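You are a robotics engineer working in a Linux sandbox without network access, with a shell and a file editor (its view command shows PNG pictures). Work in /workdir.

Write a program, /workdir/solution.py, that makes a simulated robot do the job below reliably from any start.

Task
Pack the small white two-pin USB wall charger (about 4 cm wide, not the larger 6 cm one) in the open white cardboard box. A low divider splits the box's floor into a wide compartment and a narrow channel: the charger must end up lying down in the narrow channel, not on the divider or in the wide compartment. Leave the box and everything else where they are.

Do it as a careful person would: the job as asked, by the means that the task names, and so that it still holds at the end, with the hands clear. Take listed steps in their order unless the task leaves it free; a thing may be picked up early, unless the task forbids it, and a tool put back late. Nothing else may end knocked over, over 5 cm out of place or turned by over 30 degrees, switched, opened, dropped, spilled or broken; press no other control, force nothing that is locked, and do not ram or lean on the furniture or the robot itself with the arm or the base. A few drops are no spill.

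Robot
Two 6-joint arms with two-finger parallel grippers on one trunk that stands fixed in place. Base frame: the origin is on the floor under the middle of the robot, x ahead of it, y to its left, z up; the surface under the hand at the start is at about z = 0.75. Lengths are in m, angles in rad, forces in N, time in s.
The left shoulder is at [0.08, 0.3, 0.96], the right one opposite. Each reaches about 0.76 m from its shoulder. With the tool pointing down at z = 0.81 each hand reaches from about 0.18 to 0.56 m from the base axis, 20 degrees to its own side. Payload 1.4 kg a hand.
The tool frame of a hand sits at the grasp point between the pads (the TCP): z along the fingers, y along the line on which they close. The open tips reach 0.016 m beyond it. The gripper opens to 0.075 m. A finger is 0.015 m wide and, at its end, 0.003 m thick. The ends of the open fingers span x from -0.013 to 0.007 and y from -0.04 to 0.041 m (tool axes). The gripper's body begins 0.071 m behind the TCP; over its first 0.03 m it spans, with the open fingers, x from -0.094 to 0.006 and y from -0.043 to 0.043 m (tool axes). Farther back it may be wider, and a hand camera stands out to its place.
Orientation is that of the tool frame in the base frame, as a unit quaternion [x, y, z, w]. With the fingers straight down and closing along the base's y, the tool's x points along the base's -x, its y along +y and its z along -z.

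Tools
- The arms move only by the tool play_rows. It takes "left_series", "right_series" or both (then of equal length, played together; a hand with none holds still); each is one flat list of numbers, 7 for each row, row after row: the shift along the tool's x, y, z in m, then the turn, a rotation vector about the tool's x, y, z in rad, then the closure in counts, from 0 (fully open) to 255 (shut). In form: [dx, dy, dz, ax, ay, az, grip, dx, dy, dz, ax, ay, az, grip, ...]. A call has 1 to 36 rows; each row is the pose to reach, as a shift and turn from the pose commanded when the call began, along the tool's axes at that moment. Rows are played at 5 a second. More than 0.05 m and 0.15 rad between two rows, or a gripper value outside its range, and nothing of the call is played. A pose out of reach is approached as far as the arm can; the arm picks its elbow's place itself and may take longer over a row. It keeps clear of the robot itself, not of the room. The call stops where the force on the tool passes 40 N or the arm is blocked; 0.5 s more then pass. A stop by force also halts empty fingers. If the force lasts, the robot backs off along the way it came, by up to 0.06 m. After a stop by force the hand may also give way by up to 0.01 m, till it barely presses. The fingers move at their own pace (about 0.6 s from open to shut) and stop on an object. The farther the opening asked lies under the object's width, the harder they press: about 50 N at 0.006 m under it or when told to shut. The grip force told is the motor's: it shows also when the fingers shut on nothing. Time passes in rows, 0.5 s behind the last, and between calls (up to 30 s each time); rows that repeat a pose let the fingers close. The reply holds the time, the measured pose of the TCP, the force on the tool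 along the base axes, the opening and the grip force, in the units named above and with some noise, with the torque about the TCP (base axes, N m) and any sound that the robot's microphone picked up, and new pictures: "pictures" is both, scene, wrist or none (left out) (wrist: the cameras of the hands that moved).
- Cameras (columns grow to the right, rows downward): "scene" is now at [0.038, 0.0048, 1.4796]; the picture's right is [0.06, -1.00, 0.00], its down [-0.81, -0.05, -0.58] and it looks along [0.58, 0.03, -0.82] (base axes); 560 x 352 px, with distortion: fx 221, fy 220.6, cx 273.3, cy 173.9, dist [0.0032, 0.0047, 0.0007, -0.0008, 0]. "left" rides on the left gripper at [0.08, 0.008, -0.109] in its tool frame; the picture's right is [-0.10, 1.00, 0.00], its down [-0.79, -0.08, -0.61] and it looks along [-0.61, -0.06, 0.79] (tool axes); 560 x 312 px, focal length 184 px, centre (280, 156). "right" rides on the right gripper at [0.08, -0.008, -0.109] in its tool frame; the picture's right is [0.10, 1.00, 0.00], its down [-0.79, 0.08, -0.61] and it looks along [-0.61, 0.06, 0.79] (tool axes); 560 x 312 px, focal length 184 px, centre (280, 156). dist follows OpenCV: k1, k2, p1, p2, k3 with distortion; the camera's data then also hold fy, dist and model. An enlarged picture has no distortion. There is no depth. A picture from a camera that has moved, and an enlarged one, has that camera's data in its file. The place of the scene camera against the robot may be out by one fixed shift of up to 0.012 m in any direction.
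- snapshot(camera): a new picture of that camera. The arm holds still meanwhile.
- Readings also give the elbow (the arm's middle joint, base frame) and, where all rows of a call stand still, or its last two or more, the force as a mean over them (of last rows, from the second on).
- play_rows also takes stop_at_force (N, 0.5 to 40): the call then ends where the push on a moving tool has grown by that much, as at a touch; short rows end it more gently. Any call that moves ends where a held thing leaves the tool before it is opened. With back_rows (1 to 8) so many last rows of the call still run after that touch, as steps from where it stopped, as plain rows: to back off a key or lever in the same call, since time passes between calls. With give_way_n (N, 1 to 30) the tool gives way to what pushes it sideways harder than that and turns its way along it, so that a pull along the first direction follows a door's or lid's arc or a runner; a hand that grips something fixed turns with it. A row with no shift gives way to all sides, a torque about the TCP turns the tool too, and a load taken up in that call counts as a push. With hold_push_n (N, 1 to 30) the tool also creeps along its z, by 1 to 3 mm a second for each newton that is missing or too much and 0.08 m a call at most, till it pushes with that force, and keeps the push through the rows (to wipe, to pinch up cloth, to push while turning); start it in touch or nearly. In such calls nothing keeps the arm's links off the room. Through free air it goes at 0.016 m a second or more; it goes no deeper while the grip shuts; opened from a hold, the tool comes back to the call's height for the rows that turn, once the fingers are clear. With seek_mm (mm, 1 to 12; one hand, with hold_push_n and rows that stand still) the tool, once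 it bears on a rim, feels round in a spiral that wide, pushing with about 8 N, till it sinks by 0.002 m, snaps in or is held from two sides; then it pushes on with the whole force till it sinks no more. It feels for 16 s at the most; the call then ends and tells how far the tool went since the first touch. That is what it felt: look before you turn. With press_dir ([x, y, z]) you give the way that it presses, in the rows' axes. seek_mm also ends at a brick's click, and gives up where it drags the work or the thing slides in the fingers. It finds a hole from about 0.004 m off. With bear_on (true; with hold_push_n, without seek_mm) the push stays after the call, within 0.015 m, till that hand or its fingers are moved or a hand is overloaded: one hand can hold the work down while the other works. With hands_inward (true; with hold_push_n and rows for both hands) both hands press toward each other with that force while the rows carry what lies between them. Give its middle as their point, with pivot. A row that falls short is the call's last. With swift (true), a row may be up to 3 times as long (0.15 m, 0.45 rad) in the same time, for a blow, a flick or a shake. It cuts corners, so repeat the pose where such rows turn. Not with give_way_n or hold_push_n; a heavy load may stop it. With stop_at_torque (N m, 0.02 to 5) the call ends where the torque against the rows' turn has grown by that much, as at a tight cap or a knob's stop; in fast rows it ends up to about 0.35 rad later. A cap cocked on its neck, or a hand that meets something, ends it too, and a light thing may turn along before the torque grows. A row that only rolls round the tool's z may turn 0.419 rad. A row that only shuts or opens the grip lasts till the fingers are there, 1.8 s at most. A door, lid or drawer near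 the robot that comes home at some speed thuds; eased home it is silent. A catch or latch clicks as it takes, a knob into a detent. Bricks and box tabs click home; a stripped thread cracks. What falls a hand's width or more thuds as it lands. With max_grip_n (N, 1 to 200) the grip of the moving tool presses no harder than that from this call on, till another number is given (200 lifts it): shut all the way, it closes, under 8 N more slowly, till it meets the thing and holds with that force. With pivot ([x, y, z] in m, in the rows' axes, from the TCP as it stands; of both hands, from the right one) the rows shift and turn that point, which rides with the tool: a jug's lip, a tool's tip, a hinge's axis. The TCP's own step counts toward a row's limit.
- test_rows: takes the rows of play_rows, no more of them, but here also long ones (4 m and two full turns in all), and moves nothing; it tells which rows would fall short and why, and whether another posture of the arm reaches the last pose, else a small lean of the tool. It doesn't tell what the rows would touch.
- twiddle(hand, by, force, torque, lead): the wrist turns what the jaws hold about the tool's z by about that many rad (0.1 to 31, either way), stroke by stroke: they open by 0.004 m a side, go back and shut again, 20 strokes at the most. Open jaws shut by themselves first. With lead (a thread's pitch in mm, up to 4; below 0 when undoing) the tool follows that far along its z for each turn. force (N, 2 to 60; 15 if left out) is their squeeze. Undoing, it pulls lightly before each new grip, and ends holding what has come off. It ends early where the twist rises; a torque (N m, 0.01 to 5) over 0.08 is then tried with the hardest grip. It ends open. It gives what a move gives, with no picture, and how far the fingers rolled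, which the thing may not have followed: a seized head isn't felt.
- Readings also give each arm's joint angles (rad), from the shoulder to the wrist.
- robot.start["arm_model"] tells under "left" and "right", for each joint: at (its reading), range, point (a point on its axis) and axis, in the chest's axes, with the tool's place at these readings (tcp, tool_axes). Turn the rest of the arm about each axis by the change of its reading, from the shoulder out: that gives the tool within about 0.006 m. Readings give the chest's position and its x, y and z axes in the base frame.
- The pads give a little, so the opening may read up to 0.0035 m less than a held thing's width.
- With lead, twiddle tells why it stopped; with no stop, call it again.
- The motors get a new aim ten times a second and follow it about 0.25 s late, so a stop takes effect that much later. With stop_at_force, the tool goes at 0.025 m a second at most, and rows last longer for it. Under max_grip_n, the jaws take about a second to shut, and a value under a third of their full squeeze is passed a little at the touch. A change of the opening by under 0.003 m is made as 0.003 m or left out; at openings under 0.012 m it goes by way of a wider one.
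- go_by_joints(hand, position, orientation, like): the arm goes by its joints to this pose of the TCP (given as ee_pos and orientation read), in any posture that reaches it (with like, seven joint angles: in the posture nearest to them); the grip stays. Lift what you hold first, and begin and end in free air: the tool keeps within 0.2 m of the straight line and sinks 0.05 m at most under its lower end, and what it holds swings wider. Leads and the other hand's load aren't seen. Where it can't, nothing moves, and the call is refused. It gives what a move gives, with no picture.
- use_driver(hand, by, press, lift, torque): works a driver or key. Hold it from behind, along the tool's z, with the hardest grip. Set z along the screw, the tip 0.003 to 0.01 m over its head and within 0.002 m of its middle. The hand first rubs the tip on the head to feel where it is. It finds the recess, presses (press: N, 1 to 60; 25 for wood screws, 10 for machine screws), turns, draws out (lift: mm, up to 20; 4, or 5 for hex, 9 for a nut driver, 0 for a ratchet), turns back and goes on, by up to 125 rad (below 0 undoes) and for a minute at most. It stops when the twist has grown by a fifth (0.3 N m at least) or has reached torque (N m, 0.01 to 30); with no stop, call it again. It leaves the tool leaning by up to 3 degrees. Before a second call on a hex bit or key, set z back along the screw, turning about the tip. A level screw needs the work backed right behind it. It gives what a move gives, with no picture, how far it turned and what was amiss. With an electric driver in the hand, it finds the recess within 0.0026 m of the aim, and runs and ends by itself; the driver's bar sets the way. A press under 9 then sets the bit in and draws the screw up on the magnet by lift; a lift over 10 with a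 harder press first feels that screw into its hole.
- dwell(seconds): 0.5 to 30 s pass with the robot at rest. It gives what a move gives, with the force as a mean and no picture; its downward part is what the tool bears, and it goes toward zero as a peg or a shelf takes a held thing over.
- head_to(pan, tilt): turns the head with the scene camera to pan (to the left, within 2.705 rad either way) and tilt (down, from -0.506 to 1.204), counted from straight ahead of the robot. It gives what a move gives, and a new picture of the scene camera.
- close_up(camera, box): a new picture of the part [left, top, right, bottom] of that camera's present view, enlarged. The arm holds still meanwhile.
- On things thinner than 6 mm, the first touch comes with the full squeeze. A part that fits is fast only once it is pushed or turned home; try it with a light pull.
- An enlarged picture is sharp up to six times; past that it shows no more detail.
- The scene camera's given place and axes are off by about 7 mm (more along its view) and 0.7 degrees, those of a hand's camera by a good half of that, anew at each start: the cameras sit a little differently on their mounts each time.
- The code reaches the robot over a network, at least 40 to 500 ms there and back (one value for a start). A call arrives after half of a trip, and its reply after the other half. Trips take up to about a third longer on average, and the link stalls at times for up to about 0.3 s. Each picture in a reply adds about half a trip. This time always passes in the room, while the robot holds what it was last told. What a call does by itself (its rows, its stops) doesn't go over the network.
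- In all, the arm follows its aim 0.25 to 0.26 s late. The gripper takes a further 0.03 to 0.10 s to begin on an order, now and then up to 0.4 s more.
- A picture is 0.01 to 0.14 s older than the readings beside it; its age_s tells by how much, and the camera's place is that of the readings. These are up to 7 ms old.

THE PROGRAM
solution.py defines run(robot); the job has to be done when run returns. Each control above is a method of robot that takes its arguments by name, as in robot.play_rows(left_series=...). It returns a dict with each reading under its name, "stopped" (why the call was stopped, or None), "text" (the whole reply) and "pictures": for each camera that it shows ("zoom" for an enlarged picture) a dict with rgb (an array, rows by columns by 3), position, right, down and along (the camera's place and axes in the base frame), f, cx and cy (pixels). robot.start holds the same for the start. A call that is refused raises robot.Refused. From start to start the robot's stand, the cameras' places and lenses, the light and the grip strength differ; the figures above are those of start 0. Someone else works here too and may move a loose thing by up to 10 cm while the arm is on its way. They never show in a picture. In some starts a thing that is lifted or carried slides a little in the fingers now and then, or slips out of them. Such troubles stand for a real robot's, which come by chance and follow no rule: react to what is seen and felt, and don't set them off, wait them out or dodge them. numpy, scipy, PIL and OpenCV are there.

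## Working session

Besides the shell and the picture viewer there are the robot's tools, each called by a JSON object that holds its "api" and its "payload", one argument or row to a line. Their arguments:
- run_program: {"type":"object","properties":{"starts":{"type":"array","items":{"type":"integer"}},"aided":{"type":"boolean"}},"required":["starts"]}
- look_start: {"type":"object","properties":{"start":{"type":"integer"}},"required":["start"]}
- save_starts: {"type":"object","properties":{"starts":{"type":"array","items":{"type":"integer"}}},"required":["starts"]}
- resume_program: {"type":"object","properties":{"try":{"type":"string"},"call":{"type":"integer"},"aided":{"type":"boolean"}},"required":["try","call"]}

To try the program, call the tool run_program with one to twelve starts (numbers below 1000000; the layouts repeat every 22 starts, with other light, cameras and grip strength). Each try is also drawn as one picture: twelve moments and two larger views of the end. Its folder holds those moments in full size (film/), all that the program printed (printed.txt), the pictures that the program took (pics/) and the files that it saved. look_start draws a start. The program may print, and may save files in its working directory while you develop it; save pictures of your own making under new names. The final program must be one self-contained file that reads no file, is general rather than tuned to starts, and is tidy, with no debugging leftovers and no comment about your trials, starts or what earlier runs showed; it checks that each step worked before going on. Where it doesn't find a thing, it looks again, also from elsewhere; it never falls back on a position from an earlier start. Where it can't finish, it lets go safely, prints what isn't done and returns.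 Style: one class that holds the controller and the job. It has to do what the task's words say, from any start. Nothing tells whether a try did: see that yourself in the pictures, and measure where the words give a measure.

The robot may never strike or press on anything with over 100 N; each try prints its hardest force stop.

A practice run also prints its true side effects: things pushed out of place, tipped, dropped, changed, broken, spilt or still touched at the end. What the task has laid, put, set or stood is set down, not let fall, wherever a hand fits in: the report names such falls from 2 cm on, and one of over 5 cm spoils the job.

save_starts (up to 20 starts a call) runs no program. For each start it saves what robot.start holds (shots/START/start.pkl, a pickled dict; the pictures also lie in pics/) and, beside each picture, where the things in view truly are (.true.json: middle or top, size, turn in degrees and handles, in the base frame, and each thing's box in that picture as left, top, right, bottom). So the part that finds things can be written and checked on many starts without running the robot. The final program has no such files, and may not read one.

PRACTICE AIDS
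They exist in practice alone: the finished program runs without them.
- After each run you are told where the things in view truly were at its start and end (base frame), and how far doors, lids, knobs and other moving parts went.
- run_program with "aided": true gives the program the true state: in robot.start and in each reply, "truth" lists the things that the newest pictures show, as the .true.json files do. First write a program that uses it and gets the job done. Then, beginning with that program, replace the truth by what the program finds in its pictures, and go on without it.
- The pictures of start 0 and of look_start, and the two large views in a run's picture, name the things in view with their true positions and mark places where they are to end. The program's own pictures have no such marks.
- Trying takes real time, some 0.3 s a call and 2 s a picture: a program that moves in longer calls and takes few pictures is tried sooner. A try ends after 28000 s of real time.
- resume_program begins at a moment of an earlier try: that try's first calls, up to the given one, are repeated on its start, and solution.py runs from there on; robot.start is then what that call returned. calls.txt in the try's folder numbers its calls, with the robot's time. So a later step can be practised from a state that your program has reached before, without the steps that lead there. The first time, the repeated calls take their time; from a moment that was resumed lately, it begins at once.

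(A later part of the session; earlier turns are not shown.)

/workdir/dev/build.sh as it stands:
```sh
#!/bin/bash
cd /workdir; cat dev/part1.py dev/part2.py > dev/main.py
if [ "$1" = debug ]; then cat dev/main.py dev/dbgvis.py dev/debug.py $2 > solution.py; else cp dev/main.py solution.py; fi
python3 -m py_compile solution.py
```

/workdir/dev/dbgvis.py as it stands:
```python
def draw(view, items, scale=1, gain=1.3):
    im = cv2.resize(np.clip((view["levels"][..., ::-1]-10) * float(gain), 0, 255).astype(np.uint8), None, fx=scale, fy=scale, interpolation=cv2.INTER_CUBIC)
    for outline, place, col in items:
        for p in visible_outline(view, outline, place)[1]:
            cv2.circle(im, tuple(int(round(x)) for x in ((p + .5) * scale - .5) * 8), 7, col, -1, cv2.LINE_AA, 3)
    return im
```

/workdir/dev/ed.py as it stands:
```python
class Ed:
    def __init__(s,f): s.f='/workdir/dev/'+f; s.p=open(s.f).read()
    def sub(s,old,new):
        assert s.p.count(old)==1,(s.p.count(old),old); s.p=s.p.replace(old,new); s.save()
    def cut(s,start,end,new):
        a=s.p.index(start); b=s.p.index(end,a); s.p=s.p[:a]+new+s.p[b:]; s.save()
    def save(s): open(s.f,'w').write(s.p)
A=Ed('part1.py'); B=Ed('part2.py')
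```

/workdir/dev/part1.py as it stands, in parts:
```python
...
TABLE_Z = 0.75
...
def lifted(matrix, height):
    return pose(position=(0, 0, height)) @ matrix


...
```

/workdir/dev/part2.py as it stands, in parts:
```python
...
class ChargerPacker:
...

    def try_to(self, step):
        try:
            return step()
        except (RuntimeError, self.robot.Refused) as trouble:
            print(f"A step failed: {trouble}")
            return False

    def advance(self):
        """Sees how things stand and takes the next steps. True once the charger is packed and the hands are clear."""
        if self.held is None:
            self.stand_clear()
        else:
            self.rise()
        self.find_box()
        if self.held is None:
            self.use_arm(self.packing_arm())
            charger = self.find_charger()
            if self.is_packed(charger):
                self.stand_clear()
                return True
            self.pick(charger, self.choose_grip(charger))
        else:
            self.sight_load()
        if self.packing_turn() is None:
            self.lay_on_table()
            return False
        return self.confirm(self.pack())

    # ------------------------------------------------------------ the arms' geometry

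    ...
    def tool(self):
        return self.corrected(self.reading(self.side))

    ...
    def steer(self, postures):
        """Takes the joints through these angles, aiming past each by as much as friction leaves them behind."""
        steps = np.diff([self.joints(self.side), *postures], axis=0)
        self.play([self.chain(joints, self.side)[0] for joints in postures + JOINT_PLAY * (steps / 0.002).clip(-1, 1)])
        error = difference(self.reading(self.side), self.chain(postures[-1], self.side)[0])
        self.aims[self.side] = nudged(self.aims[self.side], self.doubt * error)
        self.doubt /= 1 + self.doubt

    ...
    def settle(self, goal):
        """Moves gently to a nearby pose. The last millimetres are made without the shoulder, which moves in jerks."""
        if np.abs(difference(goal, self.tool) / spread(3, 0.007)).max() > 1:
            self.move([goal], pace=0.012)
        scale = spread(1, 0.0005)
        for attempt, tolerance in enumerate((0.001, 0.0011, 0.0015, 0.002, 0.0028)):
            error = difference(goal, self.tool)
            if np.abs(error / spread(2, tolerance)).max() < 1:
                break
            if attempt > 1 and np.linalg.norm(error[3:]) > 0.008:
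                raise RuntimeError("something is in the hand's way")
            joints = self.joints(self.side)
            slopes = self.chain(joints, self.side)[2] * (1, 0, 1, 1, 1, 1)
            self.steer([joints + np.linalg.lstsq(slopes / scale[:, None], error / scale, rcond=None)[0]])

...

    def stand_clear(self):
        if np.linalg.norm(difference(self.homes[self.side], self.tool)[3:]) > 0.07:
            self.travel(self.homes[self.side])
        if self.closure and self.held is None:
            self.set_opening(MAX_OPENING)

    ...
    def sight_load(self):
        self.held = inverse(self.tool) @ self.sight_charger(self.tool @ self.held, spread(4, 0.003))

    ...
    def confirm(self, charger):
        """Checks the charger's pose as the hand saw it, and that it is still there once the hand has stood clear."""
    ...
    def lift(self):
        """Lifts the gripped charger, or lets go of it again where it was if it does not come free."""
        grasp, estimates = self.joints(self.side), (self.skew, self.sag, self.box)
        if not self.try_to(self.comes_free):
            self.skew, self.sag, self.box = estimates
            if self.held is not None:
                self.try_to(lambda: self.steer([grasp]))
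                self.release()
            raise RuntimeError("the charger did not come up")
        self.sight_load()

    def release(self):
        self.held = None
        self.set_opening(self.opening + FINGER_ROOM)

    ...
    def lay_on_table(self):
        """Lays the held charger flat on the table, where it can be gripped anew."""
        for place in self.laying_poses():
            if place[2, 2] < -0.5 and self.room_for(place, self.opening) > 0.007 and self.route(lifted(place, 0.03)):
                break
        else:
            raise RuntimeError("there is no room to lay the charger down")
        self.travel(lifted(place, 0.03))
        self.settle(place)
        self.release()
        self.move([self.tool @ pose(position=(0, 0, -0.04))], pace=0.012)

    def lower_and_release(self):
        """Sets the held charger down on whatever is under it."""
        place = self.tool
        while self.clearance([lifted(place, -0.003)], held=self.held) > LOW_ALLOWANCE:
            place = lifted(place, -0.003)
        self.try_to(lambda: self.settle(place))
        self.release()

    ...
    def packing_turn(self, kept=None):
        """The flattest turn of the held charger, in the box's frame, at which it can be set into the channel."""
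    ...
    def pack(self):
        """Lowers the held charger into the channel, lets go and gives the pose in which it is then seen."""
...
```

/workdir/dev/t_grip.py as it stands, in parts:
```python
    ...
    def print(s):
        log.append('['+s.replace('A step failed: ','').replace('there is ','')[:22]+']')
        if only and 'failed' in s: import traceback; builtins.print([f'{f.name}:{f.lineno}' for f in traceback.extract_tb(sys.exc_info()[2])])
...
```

```bash
cd /workdir && python3 - <<'EOF'
exec(open('/workdir/dev/ed.py').read())
B.sub('''            if attempt > 1 and np.linalg.norm(error[3:]) > 0.008:
                raise RuntimeError("something is in the hand's way")''','''            if attempt > 1 and error[5] < -0.007:
                raise RuntimeError("the hand rests on something")''')
B.sub('''    def try_to(self, step):
        try:
            return step()
        except (RuntimeError, self.robot.Refused) as trouble:''','''    def try_to(self, step, *arguments):
        try:
            return step(*arguments)
        except (RuntimeError, ValueError, self.robot.Refused) as trouble:''')
B.sub('''        else:
            self.sight_load()
        if self.packing_turn() is None:
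            self.lay_on_table()
            return False
        return self.confirm(self.pack())
''','''        if self.try_to(self.is_held_well):
            return self.confirm(self.pack())
        self.lay_on_table()
        return False
''')
B.sub('''            raise RuntimeError("the charger did not come up")
        self.sight_load()
''','''            raise RuntimeError("the charger did not come up")

    def is_held_well(self):
        self.sight_load()
        return self.packing_turn() is not None
''')
B.sub("self.try_to(lambda: self.steer([grasp]))","self.try_to(self.steer, [grasp])")
B.sub("self.try_to(lambda: self.settle(place))","self.try_to(self.settle, place)")
B.sub('''        self.settle(place)
        self.release()''','''        self.try_to(self.settle, place)
        self.release()''')
B.sub('''    def stand_clear(self):
''','''    def stand_clear(self):
        if self.tool[2, 3] < TABLE_Z + 0.06:
            self.try_to(self.move, [lifted(self.tool, 0.025)], 0.012)
''')
EOF
dev/build.sh; awk 'length>120' solution.py; python3 -m pyflakes solution.py 2>&1 | head; python3 - <<'EOF'
import re,ast
s=open('/workdir/solution.py').read()
t=ast.parse(s)
names=[n.name for n in ast.walk(t) if isinstance(n,ast.FunctionDef)]+[x.id for n in t.body if isinstance(n,ast.Assign) for tg in n.targets for x in ast.walk(tg) if isinstance(x,ast.Name)]
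print([n for n in names if len(re.findall(r'\b'+n+r'\b',s))<2])
EOF
wc -l solution.py; sed -n 258,305p dev/part1.py; sed -n '/handling the charger/,$p' dev/part2.py
```

```text
python3.13: No module named pyflakes
['__init__']
1219 solution.py
    grain = max(np.percentile(np.linalg.norm(smooth[:, 2:] - smooth[:, :-2], axis=2), 30), 0.004)
    return {"pose": place, "f": np.array([fx, fy]), "c": np.array([picture["cx"], picture["cy"]]) - 0.5,
            "levels": levels, "tones": tones, "grain": grain, "hidden": np.zeros(rgb.shape[:2], np.uint8), "edges": {}}


def project(view, points):
    local = (np.asarray(points) - view["pose"][:3, 3]) @ view["pose"][:3, :3]
    return local[..., :2] / np.maximum(local[..., 2:], 0.005) * view["f"] + view["c"]


def in_sight(view, pixels):
    height, width = view["hidden"].shape
    inside = np.all((pixels >= 3) & (pixels <= (width - 4, height - 4)), axis=-1)
    cells = np.clip(np.rint(pixels), 0, (width - 1, height - 1)).astype(int)
    return inside & (view["hidden"][cells[..., 1], cells[..., 0]] == 0)


def hide(view, place, solids, margin=4):
    """Marks the pixels that these convex solids cover as not to be used."""
    for solid in solids:
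        hull = cv2.convexHull(np.rint(project(view, apply(place, solid))).astype(np.int32))
        cv2.fillConvexPoly(view["hidden"], hull, 1)
        cv2.polylines(view["hidden"], [hull], True, 1, 2 * margin)


# An outline function gives points on a thing's visible edges and the edges' directions there,
# both in the thing's frame, and which of the points lie in dark creases.

def charger_contour(view, place):
    """Evenly spaced points all round the charger as the camera sees it, and the contour's directions there."""
    eye = apply(inverse(place), view["pose"][:3, 3])
    flat = [project(view, apply(place, solid)).astype(np.float32) for solid in CHARGER]
    orders = [cv2.convexHull(pixels, returnPoints=False)[:, 0] for pixels in flat]
    near_pin, far_pin = (1, 2) if eye[1] > 0 else (2, 1)
    spacing = CONTOUR_STEP * view["f"][0] / max(apply(inverse(view["pose"]), place[:3, 3])[2], 0.02)
    points, directions, in_front = [], [], []
    for k in (near_pin, far_pin, 0) if eye[0] > HALF_BODY[0] else (0, near_pin, far_pin):
        loop = np.r_[orders[k], orders[k][0]]
        run = np.r_[0, np.cumsum(np.linalg.norm(np.diff(flat[k][loop], axis=0), axis=1))]
        at = np.interp(np.arange(0, min(run[-1], 400 * spacing), spacing), run, np.arange(len(loop)))
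        side = np.minimum(at.astype(int), len(loop) - 2)
        along = CHARGER[k][loop[side + 1]] - CHARGER[k][loop[side]]
        found = CHARGER[k][loop[side]] + along * (at - side)[:, None]
        free = np.array([all(cv2.pointPolygonTest(hull, tuple(pixel), True) < -1 for hull in in_front)
                         for pixel in project(view, apply(place, found))], bool)
        points.append(found[free])
        directions.append(along[free])
        in_front.append(flat[k][orders[k]])
    # ------------------------------------------------------------ handling the charger

    def room_for(self, grasp, width):
        """The hand's room at this pose and on its way up from there, opened for this width."""
        opening = width + FINGER_ROOM
        room = self.clearance([grasp, lifted(grasp, 0.03)], opening, spare=0.8)
        if room > 0:
            room = min(room, self.clearance(between(grasp, self.overhead(grasp, opening), 0.02, 0.1), opening))
        return room

    def choose_grip(self, charger):
        """A grip from which the charger can be packed or, failing that, the roomiest one of either arm."""
        if upright_axis(charger) == 2:
            for lean, tilt, sign in itertools.product((0, 8, -8), PACKING_TILTS, (1, -1)):
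                grip = grip_pose(charger, 0, sign, tilt, lean)
                if self.room_for(charger @ grip, grip_width(grip)) > 0.011 and self.route(charger @ grip):
                    return grip
        grips = all_grips(charger)
        for side in (self.side, self.idle_side):
            self.use_arm(side)
            rooms = np.minimum([self.room_for(charger @ grip, grip_width(grip)) for grip in grips], 0.012)
            for k in np.argsort(-rooms, kind="stable")[:20]:
                if rooms[k] > 0.004 and self.route(charger @ grips[k]):
                    return grips[k]
        raise RuntimeError("the charger lies where it cannot be gripped")

    def hover_in_box(self, charger, grip):
        """Lowers the open hand to just over the charger in the box, and gives its pose as seen from there."""
        inside = inverse(self.box) @ charger
        self.travel(self.overhead(charger @ grip))
        self.sight_box(spread(3, 0.012))
        self.move(self.way_down(self.box @ inside @ grip), pace=0.025)
        self.sight_box(spread(1.5, 0.005))
        return self.sight_charger(self.box @ inside, spread(3, 0.005))

    def hover_on_table(self, charger, grip):
        """Brings the open hand to just over the charger on the table, and gives its pose as seen from there."""
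        self.travel(self.way_down(charger @ grip)[-1])
        seen = self.sight_charger(charger, spread(3.5, 0.009))
        if slant(seen) < LEANING:
            seen = self.correct_tool(seen, levelled(seen)[:3, :3], TABLE_Z + HALF_BODY[upright_axis(seen)])
        offset = seen[:2, 3] - charger[:2, 3]
        if np.linalg.norm(offset) < 0.022:  # so little is the scene camera's error, which the box's place shares
            self.box[:2, 3] += offset
        return seen

    def pick(self, charger, grip):
        """Closes in on the charger step by step, looking again at each, grips it and lifts it a little."""
        width = grip_width(grip)
        self.set_opening(width + FINGER_ROOM)
        hover = self.hover_in_box if self.over_box(charger[:3, 3]) else self.hover_on_table
        charger = hover(charger, grip)
        if self.clearance([resting(charger) @ grip]) < 0:
            raise RuntimeError("there is no room for the chosen grip")
        between_pins = width == 2 * HALF_BODY[0]
        for height, tolerance in ((0.02, 0.003), (0, 0.002 if between_pins else 0.003)):
            for _ in range(4):
                self.settle(lifted(resting(charger) @ grip, height))
                charger = self.sight_charger(resting(charger), spread(1.5, 0.003))
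                miss = difference(lifted(resting(charger) @ grip, height), self.tool)
                if np.linalg.norm(miss[3:]) < tolerance and abs(miss[2]) < np.radians(2.5):
                    break
            if np.linalg.norm(miss[3:]) > 2 * tolerance:
                raise RuntimeError("the fingers did not line up with the charger")
        self.set_opening(0)
        if abs(self.opening - width) > 0.006:
            self.set_opening(width + FINGER_ROOM)
            raise RuntimeError("the fingers missed the charger")
        self.held = squared(inverse(self.tool) @ charger)
        self.lift()

    def comes_free(self):
        """Raises the hand a little. True if the charger has come up and the box has not."""
        depth = self.tool[2, 3]
        self.move([lifted(self.tool, 0.03)], pace=0.01)
        if self.over_box(self.tool[:3, 3]):
            self.sight_box(spread(3, 0.012))
        return self.tool[2, 3] > depth + 0.01

    def lift(self):
        """Lifts the gripped charger, or lets go of it again where it was if it does not come free."""
        grasp, estimates = self.joints(self.side), (self.skew, self.sag, self.box)
        if not self.try_to(self.comes_free):
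            self.skew, self.sag, self.box = estimates
            if self.held is not None:
                self.try_to(self.steer, [grasp])
                self.release()
            raise RuntimeError("the charger did not come up")

    def is_held_well(self):
        self.sight_load()
        return self.packing_turn() is not None

    def release(self):
        self.held = None
        self.set_opening(self.opening + FINGER_ROOM)

    def laying_poses(self):
        """Tool poses that hold the charger just over the table, those that leave it flat and easy to pack first."""
        spots = np.array(self.free_spots + [np.mean([home[:2, 3] for home in self.homes.values()], axis=0)])
        room = distance_to(WALLS, apply(inverse(self.box), np.insert(spots, 2, TABLE_Z, axis=1)))
        spot = spots[room.clip(max=0.09).argmax()]
        for yaw, tilt in itertools.product((0, 30, -30, 60, -60, 90), (0, 12, 25, 38, 50)):
            for hinge, flat in itertools.product(CIRCLE if tilt else CIRCLE[:1], FLAT_TURNS):
                rotation = spin(hinge * np.radians(tilt)) @ turn("z", yaw) @ flat
                height = TABLE_Z + 0.003 - (CHARGER_POINTS @ rotation[2]).min()
                yield pose(rotation, (*spot, height)) @ inverse(self.held)

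    def lay_on_table(self):
        """Lays the held charger flat on the table, where it can be gripped anew."""
        for place in self.laying_poses():
            if place[2, 2] < -0.5 and self.room_for(place, self.opening) > 0.007 and self.route(lifted(place, 0.03)):
                break
        else:
            raise RuntimeError("there is no room to lay the charger down")
        self.travel(lifted(place, 0.03))
        self.try_to(self.settle, place)
        self.release()
        self.move([self.tool @ pose(position=(0, 0, -0.04))], pace=0.012)

    def lower_and_release(self):
        """Sets the held charger down on whatever is under it."""
        place = self.tool
        while self.clearance([lifted(place, -0.003)], held=self.held) > LOW_ALLOWANCE:
            place = lifted(place, -0.003)
        self.try_to(self.settle, place)
        self.release()

    def packing_pose(self, rotation, height, gap=LOWERING_GAP):
        """The tool pose that holds the charger at the recess, so high over the floor and so far from the divider."""
        body = CHARGER[0] @ rotation.T
        position = (np.mean(RECESS_X), CHANNEL_Y[0] + gap - body[:, 1].min(), FLOOR + height - body[:, 2].min())
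        return self.box @ pose(rotation, position) @ inverse(self.held)

    def packing_turn(self, kept=None):
        """The flattest turn of the held charger, in the box's frame, at which it can be set into the channel."""
        def room(rotation, spare):
            places = [self.packing_pose(rotation, height) for height in (0, ABOVE_INSERTS)]
            return self.clearance(places, self.opening + FINGER_ROOM, spare=spare)

        if abs(self.held[1, 0]) < 0.9:
            return None
        if kept is not None and room(kept, 0.6) > 0.007:
            return kept
        flat = max(FLAT_TURNS, key=lambda rotation: (rotation @ self.held[2, :3]) @ (0, 1, -1))
        for roll, pitch in itertools.product((0, 7, -7, 14, -14), range(0, 21, 2)):
            rotation = turn("xy", (roll, -np.sign(self.box[0, 0]) * pitch)) @ flat
            if room(rotation, 1) > 0.011:
                return rotation
        return None

    def plan_packing(self, kept=None):
        """The charger's turn, and the tool's pose that holds it just over the channel."""
        rotation = self.packing_turn(kept)
        if rotation is None:
            raise RuntimeError("the charger sits badly in the fingers")
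        return rotation, self.packing_pose(rotation, ABOVE_INSERTS)

    def pack(self):
        """Lowers the held charger into the channel, lets go and gives the pose in which it is then seen."""
        self.rise()
        self.travel(self.way_down(self.plan_packing()[1])[0])
        self.sight_box(spread(3, 0.012))
        rotation, low = self.plan_packing()
        self.move(self.way_down(low), pace=0.025)
        for tolerance in (0.0018, 0.0018, 0.0022, 0.0026, 0.003, 0.003):
            self.sight_box(spread(1.2, 0.004))
            self.sight_load()
            rotation, low = self.plan_packing(rotation)
            miss = difference(low @ self.held, self.tool @ self.held)
            if np.abs(miss / spread(3, np.multiply((1.7, 1, 3), tolerance))).max() < 1:
                break
            self.settle(low)
        else:
            raise RuntimeError("the charger did not line up with the channel")
        self.move([self.packing_pose(rotation, 0.006)], pace=0.007)
        self.sight_box(spread(1, 0.003))
        bottom = self.packing_pose(rotation, 0.0005, gap=0.0015)
        if np.linalg.norm(difference(bottom, self.tool)[3:]) > 0.014:
            raise RuntimeError("the charger did not go down into the channel")
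        self.settle(bottom)
        charger = levelled(self.tool @ self.held)
        self.release()
        self.move([lifted(self.tool, 0.02), self.way_down(low)[-1]], pace=0.012)
        self.sight_box(spread(1.5, 0.005))
        return self.sight_charger(charger, spread(3, 0.003))


def run(robot):
    ChargerPacker(robot).run()
```

```bash
cd /workdir && wc -l solution.py && python -c "import ast;ast.parse(open('solution.py').read())" && sed -n 1,420p solution.py
```

```text
1219 solution.py
"""Packs the small USB wall charger flat into the narrow channel of the white box.

The channel is hardly wider than the charger, so the charger is gripped lengthwise, one fingertip
between its pins, and lowered where a recess widens the channel. Box, charger and fingers are
located by fitting their outlines to the edges in the pictures.
"""
import itertools

import cv2
import numpy as np
from scipy.spatial.transform import Rotation

TABLE_Z = 0.75
SIDES = ("left", "right")

# The box in its own frame: x along the channel, y toward the channel's side, z up from the table.
BOX_X, BOX_Y, BOX_TOP, WALL, FLOOR = 0.117, 0.157, 0.150, 0.0048, 0.003
IN_X, IN_Y = BOX_X - WALL, BOX_Y - WALL
CHANNEL_Y, RECESS_X, INSERT_TOP = (0.0795, 0.119), (-0.0233, 0.0362), 0.0245
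WALLS = np.array([
    [[-BOX_X, -BOX_Y, 0], [-IN_X, BOX_Y, BOX_TOP]],
    [[IN_X, -BOX_Y, 0], [BOX_X, BOX_Y, BOX_TOP]],
    [[-BOX_X, -BOX_Y, 0], [BOX_X, -IN_Y, BOX_TOP]],
    [[-BOX_X, IN_Y, 0], [BOX_X, BOX_Y, BOX_TOP]],
])
INSERTS = np.array([
    [[-IN_X, 0.0434, FLOOR], [IN_X, CHANNEL_Y[0], INSERT_TOP]],
    [[-IN_X, CHANNEL_Y[1], FLOOR], [RECESS_X[0], 0.1505, INSERT_TOP]],
    [[RECESS_X[1], CHANNEL_Y[1], FLOOR], [IN_X, 0.1505, INSERT_TOP]],
    [[-IN_X, -IN_Y, FLOOR], [IN_X, -0.1084, 0.0205]],
])
BOX_PARTS = np.vstack([WALLS, INSERTS])
BOX_CORNERS = np.array(list(itertools.product((-BOX_X, BOX_X), (-BOX_Y, BOX_Y), (0, BOX_TOP))))

# The charger in its own frame: origin in the middle of the body, x toward the pins, z across its thickness.
HALF_BODY = np.array([0.021, 0.019, 0.0115])
ROUNDING, PIN_Y, PIN_RADIUS, PIN_LENGTH = 0.004, 0.0095, 0.0021, 0.0185

# The hand in the tool frame; a finger's y counts outward from its pad.
MAX_OPENING = 0.075
FINGER_CORNER = np.array([0.007, 0, 0.0145])
FINGER_OUTLINE = np.array([[-0.035, 0.001, -0.0216], [-0.014, 0.0003, 0.0053], [-0.0036, 0, 0.0143],
                           [0.007, 0, 0.0143], [0.007, 0.0026, 0.0143], [0.007, 0.0074, -0.0123],
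                           [0.007, 0.0233, -0.0505]])
FINGER_SECTIONS = np.array([[0.0145, -0.004, 0.003], [-0.012, -0.028, 0.0075], [-0.05, -0.066, 0.024],
                            [-0.058, -0.096, 0.024], [-0.071, -0.096, 0.024]])  # z, x of the back, thickness
PALM = np.array(list(itertools.product((-0.094, 0.007), (-0.047, 0.047), (-0.058, -0.1))))
HAND_BALLS = np.array([[x, y, -0.083, 0.014] for x in (-0.084, -0.044, -0.005) for y in (-0.035, 0, 0.035)]
                      + [[x, 0, -0.123, 0.012] for x in (0, 0.02, 0.04, 0.06)]
                      + [[0.086, 0, -0.123, 0.024], [-0.08, 0, -0.1, 0.022],
                         [-0.044, 0, -0.11, 0.032], [-0.044, 0, -0.14, 0.032]])  # x, y, z, radius
JOINT_PLAY = np.array([0.004, 0.012, 0.007, 0.006, 0.006, 0.004])  # how far friction leaves each joint behind
STRAIGHT_ELBOW = 0.24

PACKING_TILTS = (40, 45)  # leaning the fingers this far keeps the gripper's body off the wall behind the channel
CRUISE = BOX_TOP + 0.06
FINGER_ROOM = 0.016  # how much wider than the charger the fingers open
LEANING = 9  # degrees of slant from which the charger is taken to lean on something
ABOVE_INSERTS = 0.032
LOWERING_GAP = 0.0042  # from the divider; leaves the pins as much room on the other side
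LOW_ALLOWANCE = 0.008  # the hand may come this much nearer to table and inserts than to walls
HEAD_TURNS = ((0.0, 0.95), (0.5, 1.0), (-0.5, 1.0))

CONTOUR_STEP = 0.0012
EDGE_BINS = 12
BLURS = (8.0, 5.5, 4.0, 2.8, 2.0, 1.4, 1.0)


# ---------------------------------------------------------------- poses

def pose(rotation=None, position=(0, 0, 0)):
    matrix = np.eye(4)
    if rotation is not None:
        matrix[:3, :3] = rotation
    matrix[:3, 3] = position
    return matrix


def turn(axes, degrees):
    return Rotation.from_euler(axes, degrees, degrees=True).as_matrix()


def spin(vector):
    return cv2.Rodrigues(np.asarray(vector, float))[0]


def pure(rotation):
    """The rotation freed of rounding errors."""
    u, _, vt = np.linalg.svd(rotation)
    return u @ vt


def inverse(matrix):
    return pose(matrix[:3, :3].T, -matrix[:3, :3].T @ matrix[:3, 3])


def apply(matrix, points):
    return np.asarray(points) @ matrix[:3, :3].T + matrix[:3, 3]


def lifted(matrix, height):
    return pose(position=(0, 0, height)) @ matrix


def nudged(matrix, step):
    """The pose turned about its own origin by step[:3] and shifted by step[3:], both in the outer axes."""
    return pose(pure(spin(step[:3]) @ matrix[:3, :3]), matrix[:3, 3] + step[3:])


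def difference(a, b):
    """The step that nudges pose b into pose a."""
    return np.r_[Rotation.from_matrix(a[:3, :3] @ b[:3, :3].T).as_rotvec(), a[:3, 3] - b[:3, 3]]


def between(a, b, metres, radians):
    """Poses on the straight way from a (left out) to b, at most these steps apart."""
    step = difference(b, a)
    count = int(np.ceil(max(np.linalg.norm(step[3:]) / metres, np.linalg.norm(step[:3]) / radians, 1)))
    return [nudged(a, step * k / count) for k in range(1, count + 1)]


def spread(degrees, metres):
    return np.r_[np.radians(degrees) * np.ones(3), np.asarray(metres) * np.ones(3)]


def upright_axis(matrix):
    return int(np.abs(matrix[2, :3]).argmax())


def slant(matrix):
    """Degrees between the vertical and the pose's most upright axis."""
    return np.degrees(np.arccos(min(np.abs(matrix[2, :3]).max(), 1)))


def levelled(matrix):
    """The nearest pose that has one axis vertical."""
    axis = matrix[:3, upright_axis(matrix)]
    hinge = np.cross(axis * np.sign(axis[2]), (0, 0, 1))
    return nudged(matrix, np.r_[hinge / np.sinc(slant(matrix) / 180), 0, 0, 0])


# ---------------------------------------------------------------- shapes

def charger_solids():
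    octant = np.array([d for d in itertools.product(range(4), repeat=3) if sum(d) == 3], float)
    corner = HALF_BODY - ROUNDING + ROUNDING * octant / np.linalg.norm(octant, axis=1, keepdims=True)
    body = np.vstack([corner * signs for signs in itertools.product((-1, 1), repeat=3)])
    pin = np.array([[HALF_BODY[0] + x, radius * np.cos(a), radius * np.sin(a)]
                    for x, radius in ((0, PIN_RADIUS), (PIN_LENGTH - 0.001, PIN_RADIUS), (PIN_LENGTH, 0.001))
                    for a in np.arange(12) * np.pi / 6])
    return [body, pin + (0, PIN_Y, 0), pin - (0, PIN_Y, 0)]


def finger_solids(opening):
    """Both fingers as convex pieces, each given by points along its edges."""
    pieces = [np.array([[x, opening / 2 + y, z] for z, back, thickness in np.linspace(a, b, 5)
                        for x in np.linspace(back, FINGER_CORNER[0], 4) for y in (0, thickness)])
              for a, b in zip(FINGER_SECTIONS, FINGER_SECTIONS[1:])]
    return pieces + [piece * (1, -1, 1) for piece in pieces]


def box_lines():
    """The box's edges as (start, end, whether it is a dark inner crease)."""
    lines = []
    for x, y, z, crease in ((BOX_X, BOX_Y, 0, False), (IN_X, IN_Y, FLOOR, True)):
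        ring = [(x, y), (-x, y), (-x, -y), (x, -y)]
        for a, b in zip(ring, ring[1:] + ring[:1]):
            lines += [((*a, z), (*b, z), crease), ((*a, z), (*a, BOX_TOP), crease)]
            if not crease:
                lines.append(((*a, BOX_TOP), (*b, BOX_TOP), False))
    off_walls = (IN_X - 0.003, IN_Y - 0.003)
    for (x0, y0, z0), (x1, y1, z1) in INSERTS:
        ring = [(x0, y0), (x1, y0), (x1, y1), (x0, y1)]
        for a, b in zip(ring, ring[1:] + ring[:1]):
            lines.append(((*a, z1), (*b, z1), False))
            if np.all(np.abs(np.add(a, b) / 2) < off_walls):
                lines.append(((*a, z0), (*b, z0), True))
            if np.all(np.abs(a) < off_walls):
                lines.append(((*a, z0), (*a, z1), False))
    return lines + [((RECESS_X[0], CHANNEL_Y[1], FLOOR), (RECESS_X[1], CHANNEL_Y[1], FLOOR), True)]


CHARGER = charger_solids()
CHARGER_POINTS = np.vstack(CHARGER)
BOX_LINES = box_lines()
CIRCLE = np.array([(np.cos(a), np.sin(a), 0) for a in np.arange(12) * np.pi / 6])
POSTURES = ((np.eye(3), HALF_BODY[2]), (turn("x", 90), HALF_BODY[1]), (turn("y", -90), HALF_BODY[0]))
FLAT_TURNS = [turn("xz", angles) for angles in itertools.product((0, 180), repeat=2)]


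def grip_pose(charger, across, sign, tilt, lean=0, twist=0):
    """The tool's pose in the charger's frame for a grip from above that closes along one of the charger's axes."""
    up = upright_axis(charger)
    down, closing = -np.eye(3)[up] * np.sign(charger[2, up]), np.eye(3)[across] * sign
    square = np.column_stack([np.cross(closing, down), closing, down])
    rotation = square @ turn("yxz", (-tilt, lean, twist))
    tip = FINGER_CORNER if tilt > 0 else FINGER_CORNER - (0.011, 0, 0)
    between_pins = (np.interp(tilt, (15, 40), (0.005, 0.001)), 0, np.interp(tilt, (15, 40), (0, 0.002)))
    reach = between_pins if across == 0 else (0, 0, 0.016 - HALF_BODY[up])
    return pose(rotation, square @ reach - rotation @ tip)


def all_grips(charger):
    """The grips from above that suit the way the charger rests, the handiest first."""
    axes = ((1, 2), (2,), (1, 0))[upright_axis(charger)]
    tilts = sorted(range(-34, 58, 7), key=lambda tilt: abs(tilt - 15))
    choices = itertools.product((0, 18, -18), (0, 12, -12, 22, -22), axes, tilts, (1, -1))
    return [grip_pose(charger, across, sign, tilt, lean, twist) for twist, lean, across, tilt, sign in choices
            if across != 0 or (twist == 0 and abs(lean) < 15 and tilt > 0)]


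def grip_width(grip):
    return 2 * HALF_BODY[np.abs(grip[:3, 1]).argmax()]


def squared(held):
    """The pose in the tool frame into which the closing pads turn and push the charger."""
    pads_level = pose(turn("x", 90))
    return pose((pads_level.T @ levelled(pads_level @ held))[:3, :3], held[:3, 3] * (1, 0, 1))


def resting(charger):
    """The seen pose without its slant, unless the charger clearly leans on something."""
    return levelled(charger) if slant(charger) < LEANING else charger


def distance_to(parts, points):
    """Each point's distance to the nearest of the cuboids, below zero inside one."""
    beyond = np.maximum(parts[:, 0] - points[:, None], points[:, None] - parts[:, 1])
    return (np.linalg.norm(np.maximum(beyond, 0), axis=2) + np.minimum(beyond.max(2), 0)).min(1)


def behind_box(eye, points):
    """Which points a part of the box hides from the eye, all in the box's frame."""
    rays = (points - eye)[:, None, None, :]
    cores = BOX_PARTS + ((0.0007, 0.0007, -0.003), (-0.0007, -0.0007, -0.0007))
    cuts = (cores - eye) / np.where(np.abs(rays) < 1e-9, 1e-9, rays)
    enter, leave = cuts.min(2).max(-1), cuts.max(2).min(-1)
    return ((enter < leave) & (enter < 1) & (leave > 0)).any(1)


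# ---------------------------------------------------------------- pictures

def camera_pose(picture):
    axes = np.column_stack([picture["right"], picture["down"], picture["along"]])
    return pose(pure(axes), picture["position"])


def make_view(picture, place):
    rgb, fx, fy = picture["rgb"], picture["f"], picture.get("fy", picture["f"])
    if "dist" in picture:
        lens = np.array([[fx, 0, picture["cx"]], [0, fy, picture["cy"]], [0, 0, 1]])
        rgb = cv2.undistort(rgb, lens, np.asarray(picture["dist"], float))
    levels = rgb.astype(np.float32) + 10
    log = np.log(levels)
    tones = np.dstack([log.mean(2), log[..., 2] - log[..., 0]])
    smooth = cv2.blur(tones, (1, 5))
    grain = max(np.percentile(np.linalg.norm(smooth[:, 2:] - smooth[:, :-2], axis=2), 30), 0.004)
    return {"pose": place, "f": np.array([fx, fy]), "c": np.array([picture["cx"], picture["cy"]]) - 0.5,
            "levels": levels, "tones": tones, "grain": grain, "hidden": np.zeros(rgb.shape[:2], np.uint8), "edges": {}}


def project(view, points):
    local = (np.asarray(points) - view["pose"][:3, 3]) @ view["pose"][:3, :3]
    return local[..., :2] / np.maximum(local[..., 2:], 0.005) * view["f"] + view["c"]


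def in_sight(view, pixels):
    height, width = view["hidden"].shape
    inside = np.all((pixels >= 3) & (pixels <= (width - 4, height - 4)), axis=-1)
    cells = np.clip(np.rint(pixels), 0, (width - 1, height - 1)).astype(int)
    return inside & (view["hidden"][cells[..., 1], cells[..., 0]] == 0)


def hide(view, place, solids, margin=4):
    """Marks the pixels that these convex solids cover as not to be used."""
    for solid in solids:
        hull = cv2.convexHull(np.rint(project(view, apply(place, solid))).astype(np.int32))
        cv2.fillConvexPoly(view["hidden"], hull, 1)
        cv2.polylines(view["hidden"], [hull], True, 1, 2 * margin)


# An outline function gives points on a thing's visible edges and the edges' directions there,
# both in the thing's frame, and which of the points lie in dark creases.

def charger_contour(view, place):
    """Evenly spaced points all round the charger as the camera sees it, and the contour's directions there."""
    eye = apply(inverse(place), view["pose"][:3, 3])
    flat = [project(view, apply(place, solid)).astype(np.float32) for solid in CHARGER]
    orders = [cv2.convexHull(pixels, returnPoints=False)[:, 0] for pixels in flat]
    near_pin, far_pin = (1, 2) if eye[1] > 0 else (2, 1)
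    spacing = CONTOUR_STEP * view["f"][0] / max(apply(inverse(view["pose"]), place[:3, 3])[2], 0.02)
    points, directions, in_front = [], [], []
    for k in (near_pin, far_pin, 0) if eye[0] > HALF_BODY[0] else (0, near_pin, far_pin):
        loop = np.r_[orders[k], orders[k][0]]
        run = np.r_[0, np.cumsum(np.linalg.norm(np.diff(flat[k][loop], axis=0), axis=1))]
        at = np.interp(np.arange(0, min(run[-1], 400 * spacing), spacing), run, np.arange(len(loop)))
        side = np.minimum(at.astype(int), len(loop) - 2)
        along = CHARGER[k][loop[side + 1]] - CHARGER[k][loop[side]]
        found = CHARGER[k][loop[side]] + along * (at - side)[:, None]
        free = np.array([all(cv2.pointPolygonTest(hull, tuple(pixel), True) < -1 for hull in in_front)
                         for pixel in project(view, apply(place, found))], bool)
        points.append(found[free])
        directions.append(along[free])
        in_front.append(flat[k][orders[k]])
    return np.vstack(points), np.vstack(directions)


def clear_of_box(view, place, points, directions):
    into_box = inverse(view["box"])
    seen = ~behind_box(apply(into_box, view["pose"][:3, 3]), apply(into_box @ place, points))
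    return points[seen], directions[seen], np.zeros(seen.sum(), bool)


def charger_outline(view, place):
    return clear_of_box(view, place, *charger_contour(view, place))


def charger_ridges(view, place):
    """The outline of the rounded edges that lie between two faces in sight."""
    eye = apply(inverse(place), view["pose"][:3, 3])
    facing = np.abs(eye) - HALF_BODY > 0.12 * np.linalg.norm(eye)
    samples = [(np.where(axis, at, np.sign(eye) * (HALF_BODY - 0.3 * ROUNDING)), axis)
               for axis, half in zip(np.eye(3), HALF_BODY - ROUNDING) if facing[axis == 0].all()
               for at in np.arange(-half, half, 1.5 * CONTOUR_STEP)]
    return clear_of_box(view, place, *np.reshape(samples, (-1, 2, 3)).swapaxes(0, 1))


def box_outline(view, place):
    points, directions, creases = [], [], []
    for start, end, crease in BOX_LINES:
        dense = np.linspace(start, end, 150)
        pixels = project(view, apply(place, dense))
        run = np.r_[0, np.cumsum(np.linalg.norm(np.diff(pixels, axis=0), axis=1))]
        keep = np.r_[False, np.diff(run // 5) > 0] & (run < run[-1] - 3) & in_sight(view, pixels)
        points.append(dense[keep])
        directions.append(np.tile(np.subtract(end, start), (keep.sum(), 1)))
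        creases.append(np.full(keep.sum(), crease))
    points = np.vstack(points)
    seen = ~behind_box(apply(inverse(place), view["pose"][:3, 3]), points)
    return points[seen], np.vstack(directions)[seen], np.concatenate(creases)[seen]


def finger_outline(opening):
    chain = FINGER_OUTLINE + (0, opening / 2, 0)
    samples = np.array([(a + (b - a) * (k + 0.5) / count, b - a)
                        for a, b, count in zip(chain, chain[1:], (12, 6, 6, 2, 14, 20)) for k in range(count)])
    samples = np.vstack([samples, samples * (1, -1, 1)])
    return lambda view, place: (samples[:, 0], samples[:, 1], np.zeros(len(samples), bool))


def visible_outline(view, outline, place):
    points, directions, creases = outline(view, place)
    pixels = project(view, apply(place, points))
    along = project(view, apply(place, points + 1e-3 * directions)) - pixels
    normals = along[:, ::-1] * (-1, 1) / np.maximum(np.linalg.norm(along, axis=1, keepdims=True), 1e-12)
    seen = in_sight(view, pixels)
    return points[seen], pixels[seen], normals[seen], creases[seen]


def edge_maps(view, blur):
    """For each direction, how clearly an edge runs that way near each pixel."""
    edges = view["edges"]
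    if not edges:
        down, right = np.mgrid[-7:8, -7:8]
        strength = []
        for angle in np.arange(EDGE_BINS) * np.pi / EDGE_BINS:
            across = right * np.cos(angle) + down * np.sin(angle)
            along = down * np.cos(angle) - right * np.sin(angle)
            fine, wide = (across * np.exp(-across ** 2 / (2 * s ** 2) - along ** 2 / 14) for s in (0.9, 2.4))
            kernel = fine / (fine * across).sum() - wide / (wide * across).sum()
            strength.append(np.linalg.norm(cv2.filter2D(view["tones"], -1, kernel.astype(np.float32)), axis=2))
        strength = np.array(strength)
        noise = max(float(np.median(strength[:, ::4, ::4])), 0.001)
        strength = np.maximum(strength - 0.5 * strength.max(0) - 0.7 * noise, 0)
        edges[0] = strength / (strength + 1.5 * noise)
    if blur not in edges:
        edges[blur] = np.array([cv2.GaussianBlur(plane, (0, 0), blur) for plane in edges[0]])
    return edges[blur]


def search_pose(view, outline, guess, sigma, count=1200):
    """Annealed random search round the guess for the pose whose outline lies best on the picture's edges."""
    random = np.random.default_rng(0)
    points, pixels, _, _ = visible_outline(view, outline, guess)
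    if len(points) < 12:
        return guess
    reach = max(np.median(np.linalg.norm(project(view, apply(nudged(guess, step), points)) - pixels, axis=1))
                for step in np.diag(sigma))
    widest = min(sum(blur > reach / 3 for blur in BLURS), len(BLURS) - 2)
    neutral = 2 * edge_maps(view, 0)[:, ::4, ::4].mean()
    height, width = view["hidden"].shape
    unseen = np.pad(view["hidden"][1:-1, 1:-1] > 0, 1, constant_values=True)
    steps, best = random.normal(size=(2 * count, 6)) * sigma, np.zeros(6)
    for level in np.rint(np.linspace(widest, len(BLURS) - 1, 8)).astype(int):
        points, _, normals, _ = visible_outline(view, outline, nudged(guess, best))
        if len(points) < 12:
            break
        some = random.permutation(len(points))[:150]
        bins = np.rint(np.arctan2(normals[some, 1], normals[some, 0]) / np.pi * EDGE_BINS).astype(int) % EDGE_BINS
        turned = points[some] @ guess[:3, :3].T @ Rotation.from_rotvec(-steps[:, :3]).as_matrix()
        cells = np.rint(project(view, turned + (guess[:3, 3] + steps[:, 3:])[:, None]))
        columns, rows = np.moveaxis(np.clip(cells, 0, (width - 1, height - 1)).astype(int), -1, 0)
        score = np.where(unseen[rows, columns], neutral, edge_maps(view, BLURS[level])[bins, rows, columns]).mean(1)
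        elite = steps[np.argsort(-score * np.exp(-0.006 * ((steps / sigma) ** 2).sum(1)))[:count // 25]]
        best = elite[0]
        a, b, c = random.integers(len(elite), size=(3, count))
        steps = elite[a] + 0.45 * (elite[b] - elite[c]) + random.normal(size=(count, 6)) * sigma * 0.02 * BLURS[level]
        steps[:len(elite)] = elite
    return nudged(guess, best)


def edge_offsets(view, pixels, normals, creases, reach):
    """How many pixels along each normal the nearest clear edge lies, and how clear it is (0 to 1)."""
    across = np.arange(-reach - 3, reach + 3.1, 0.5)
    profile = 0
    for slide in (-2, -1, 0, 1, 2):
        middle = pixels + slide * normals[:, ::-1] * (1, -1)
        grid = (middle[:, None] + across[:, None] * normals[:, None]).astype(np.float32)
        profile = profile + cv2.remap(view["levels"], grid, None, cv2.INTER_LINEAR, borderMode=cv2.BORDER_REPLICATE)
```

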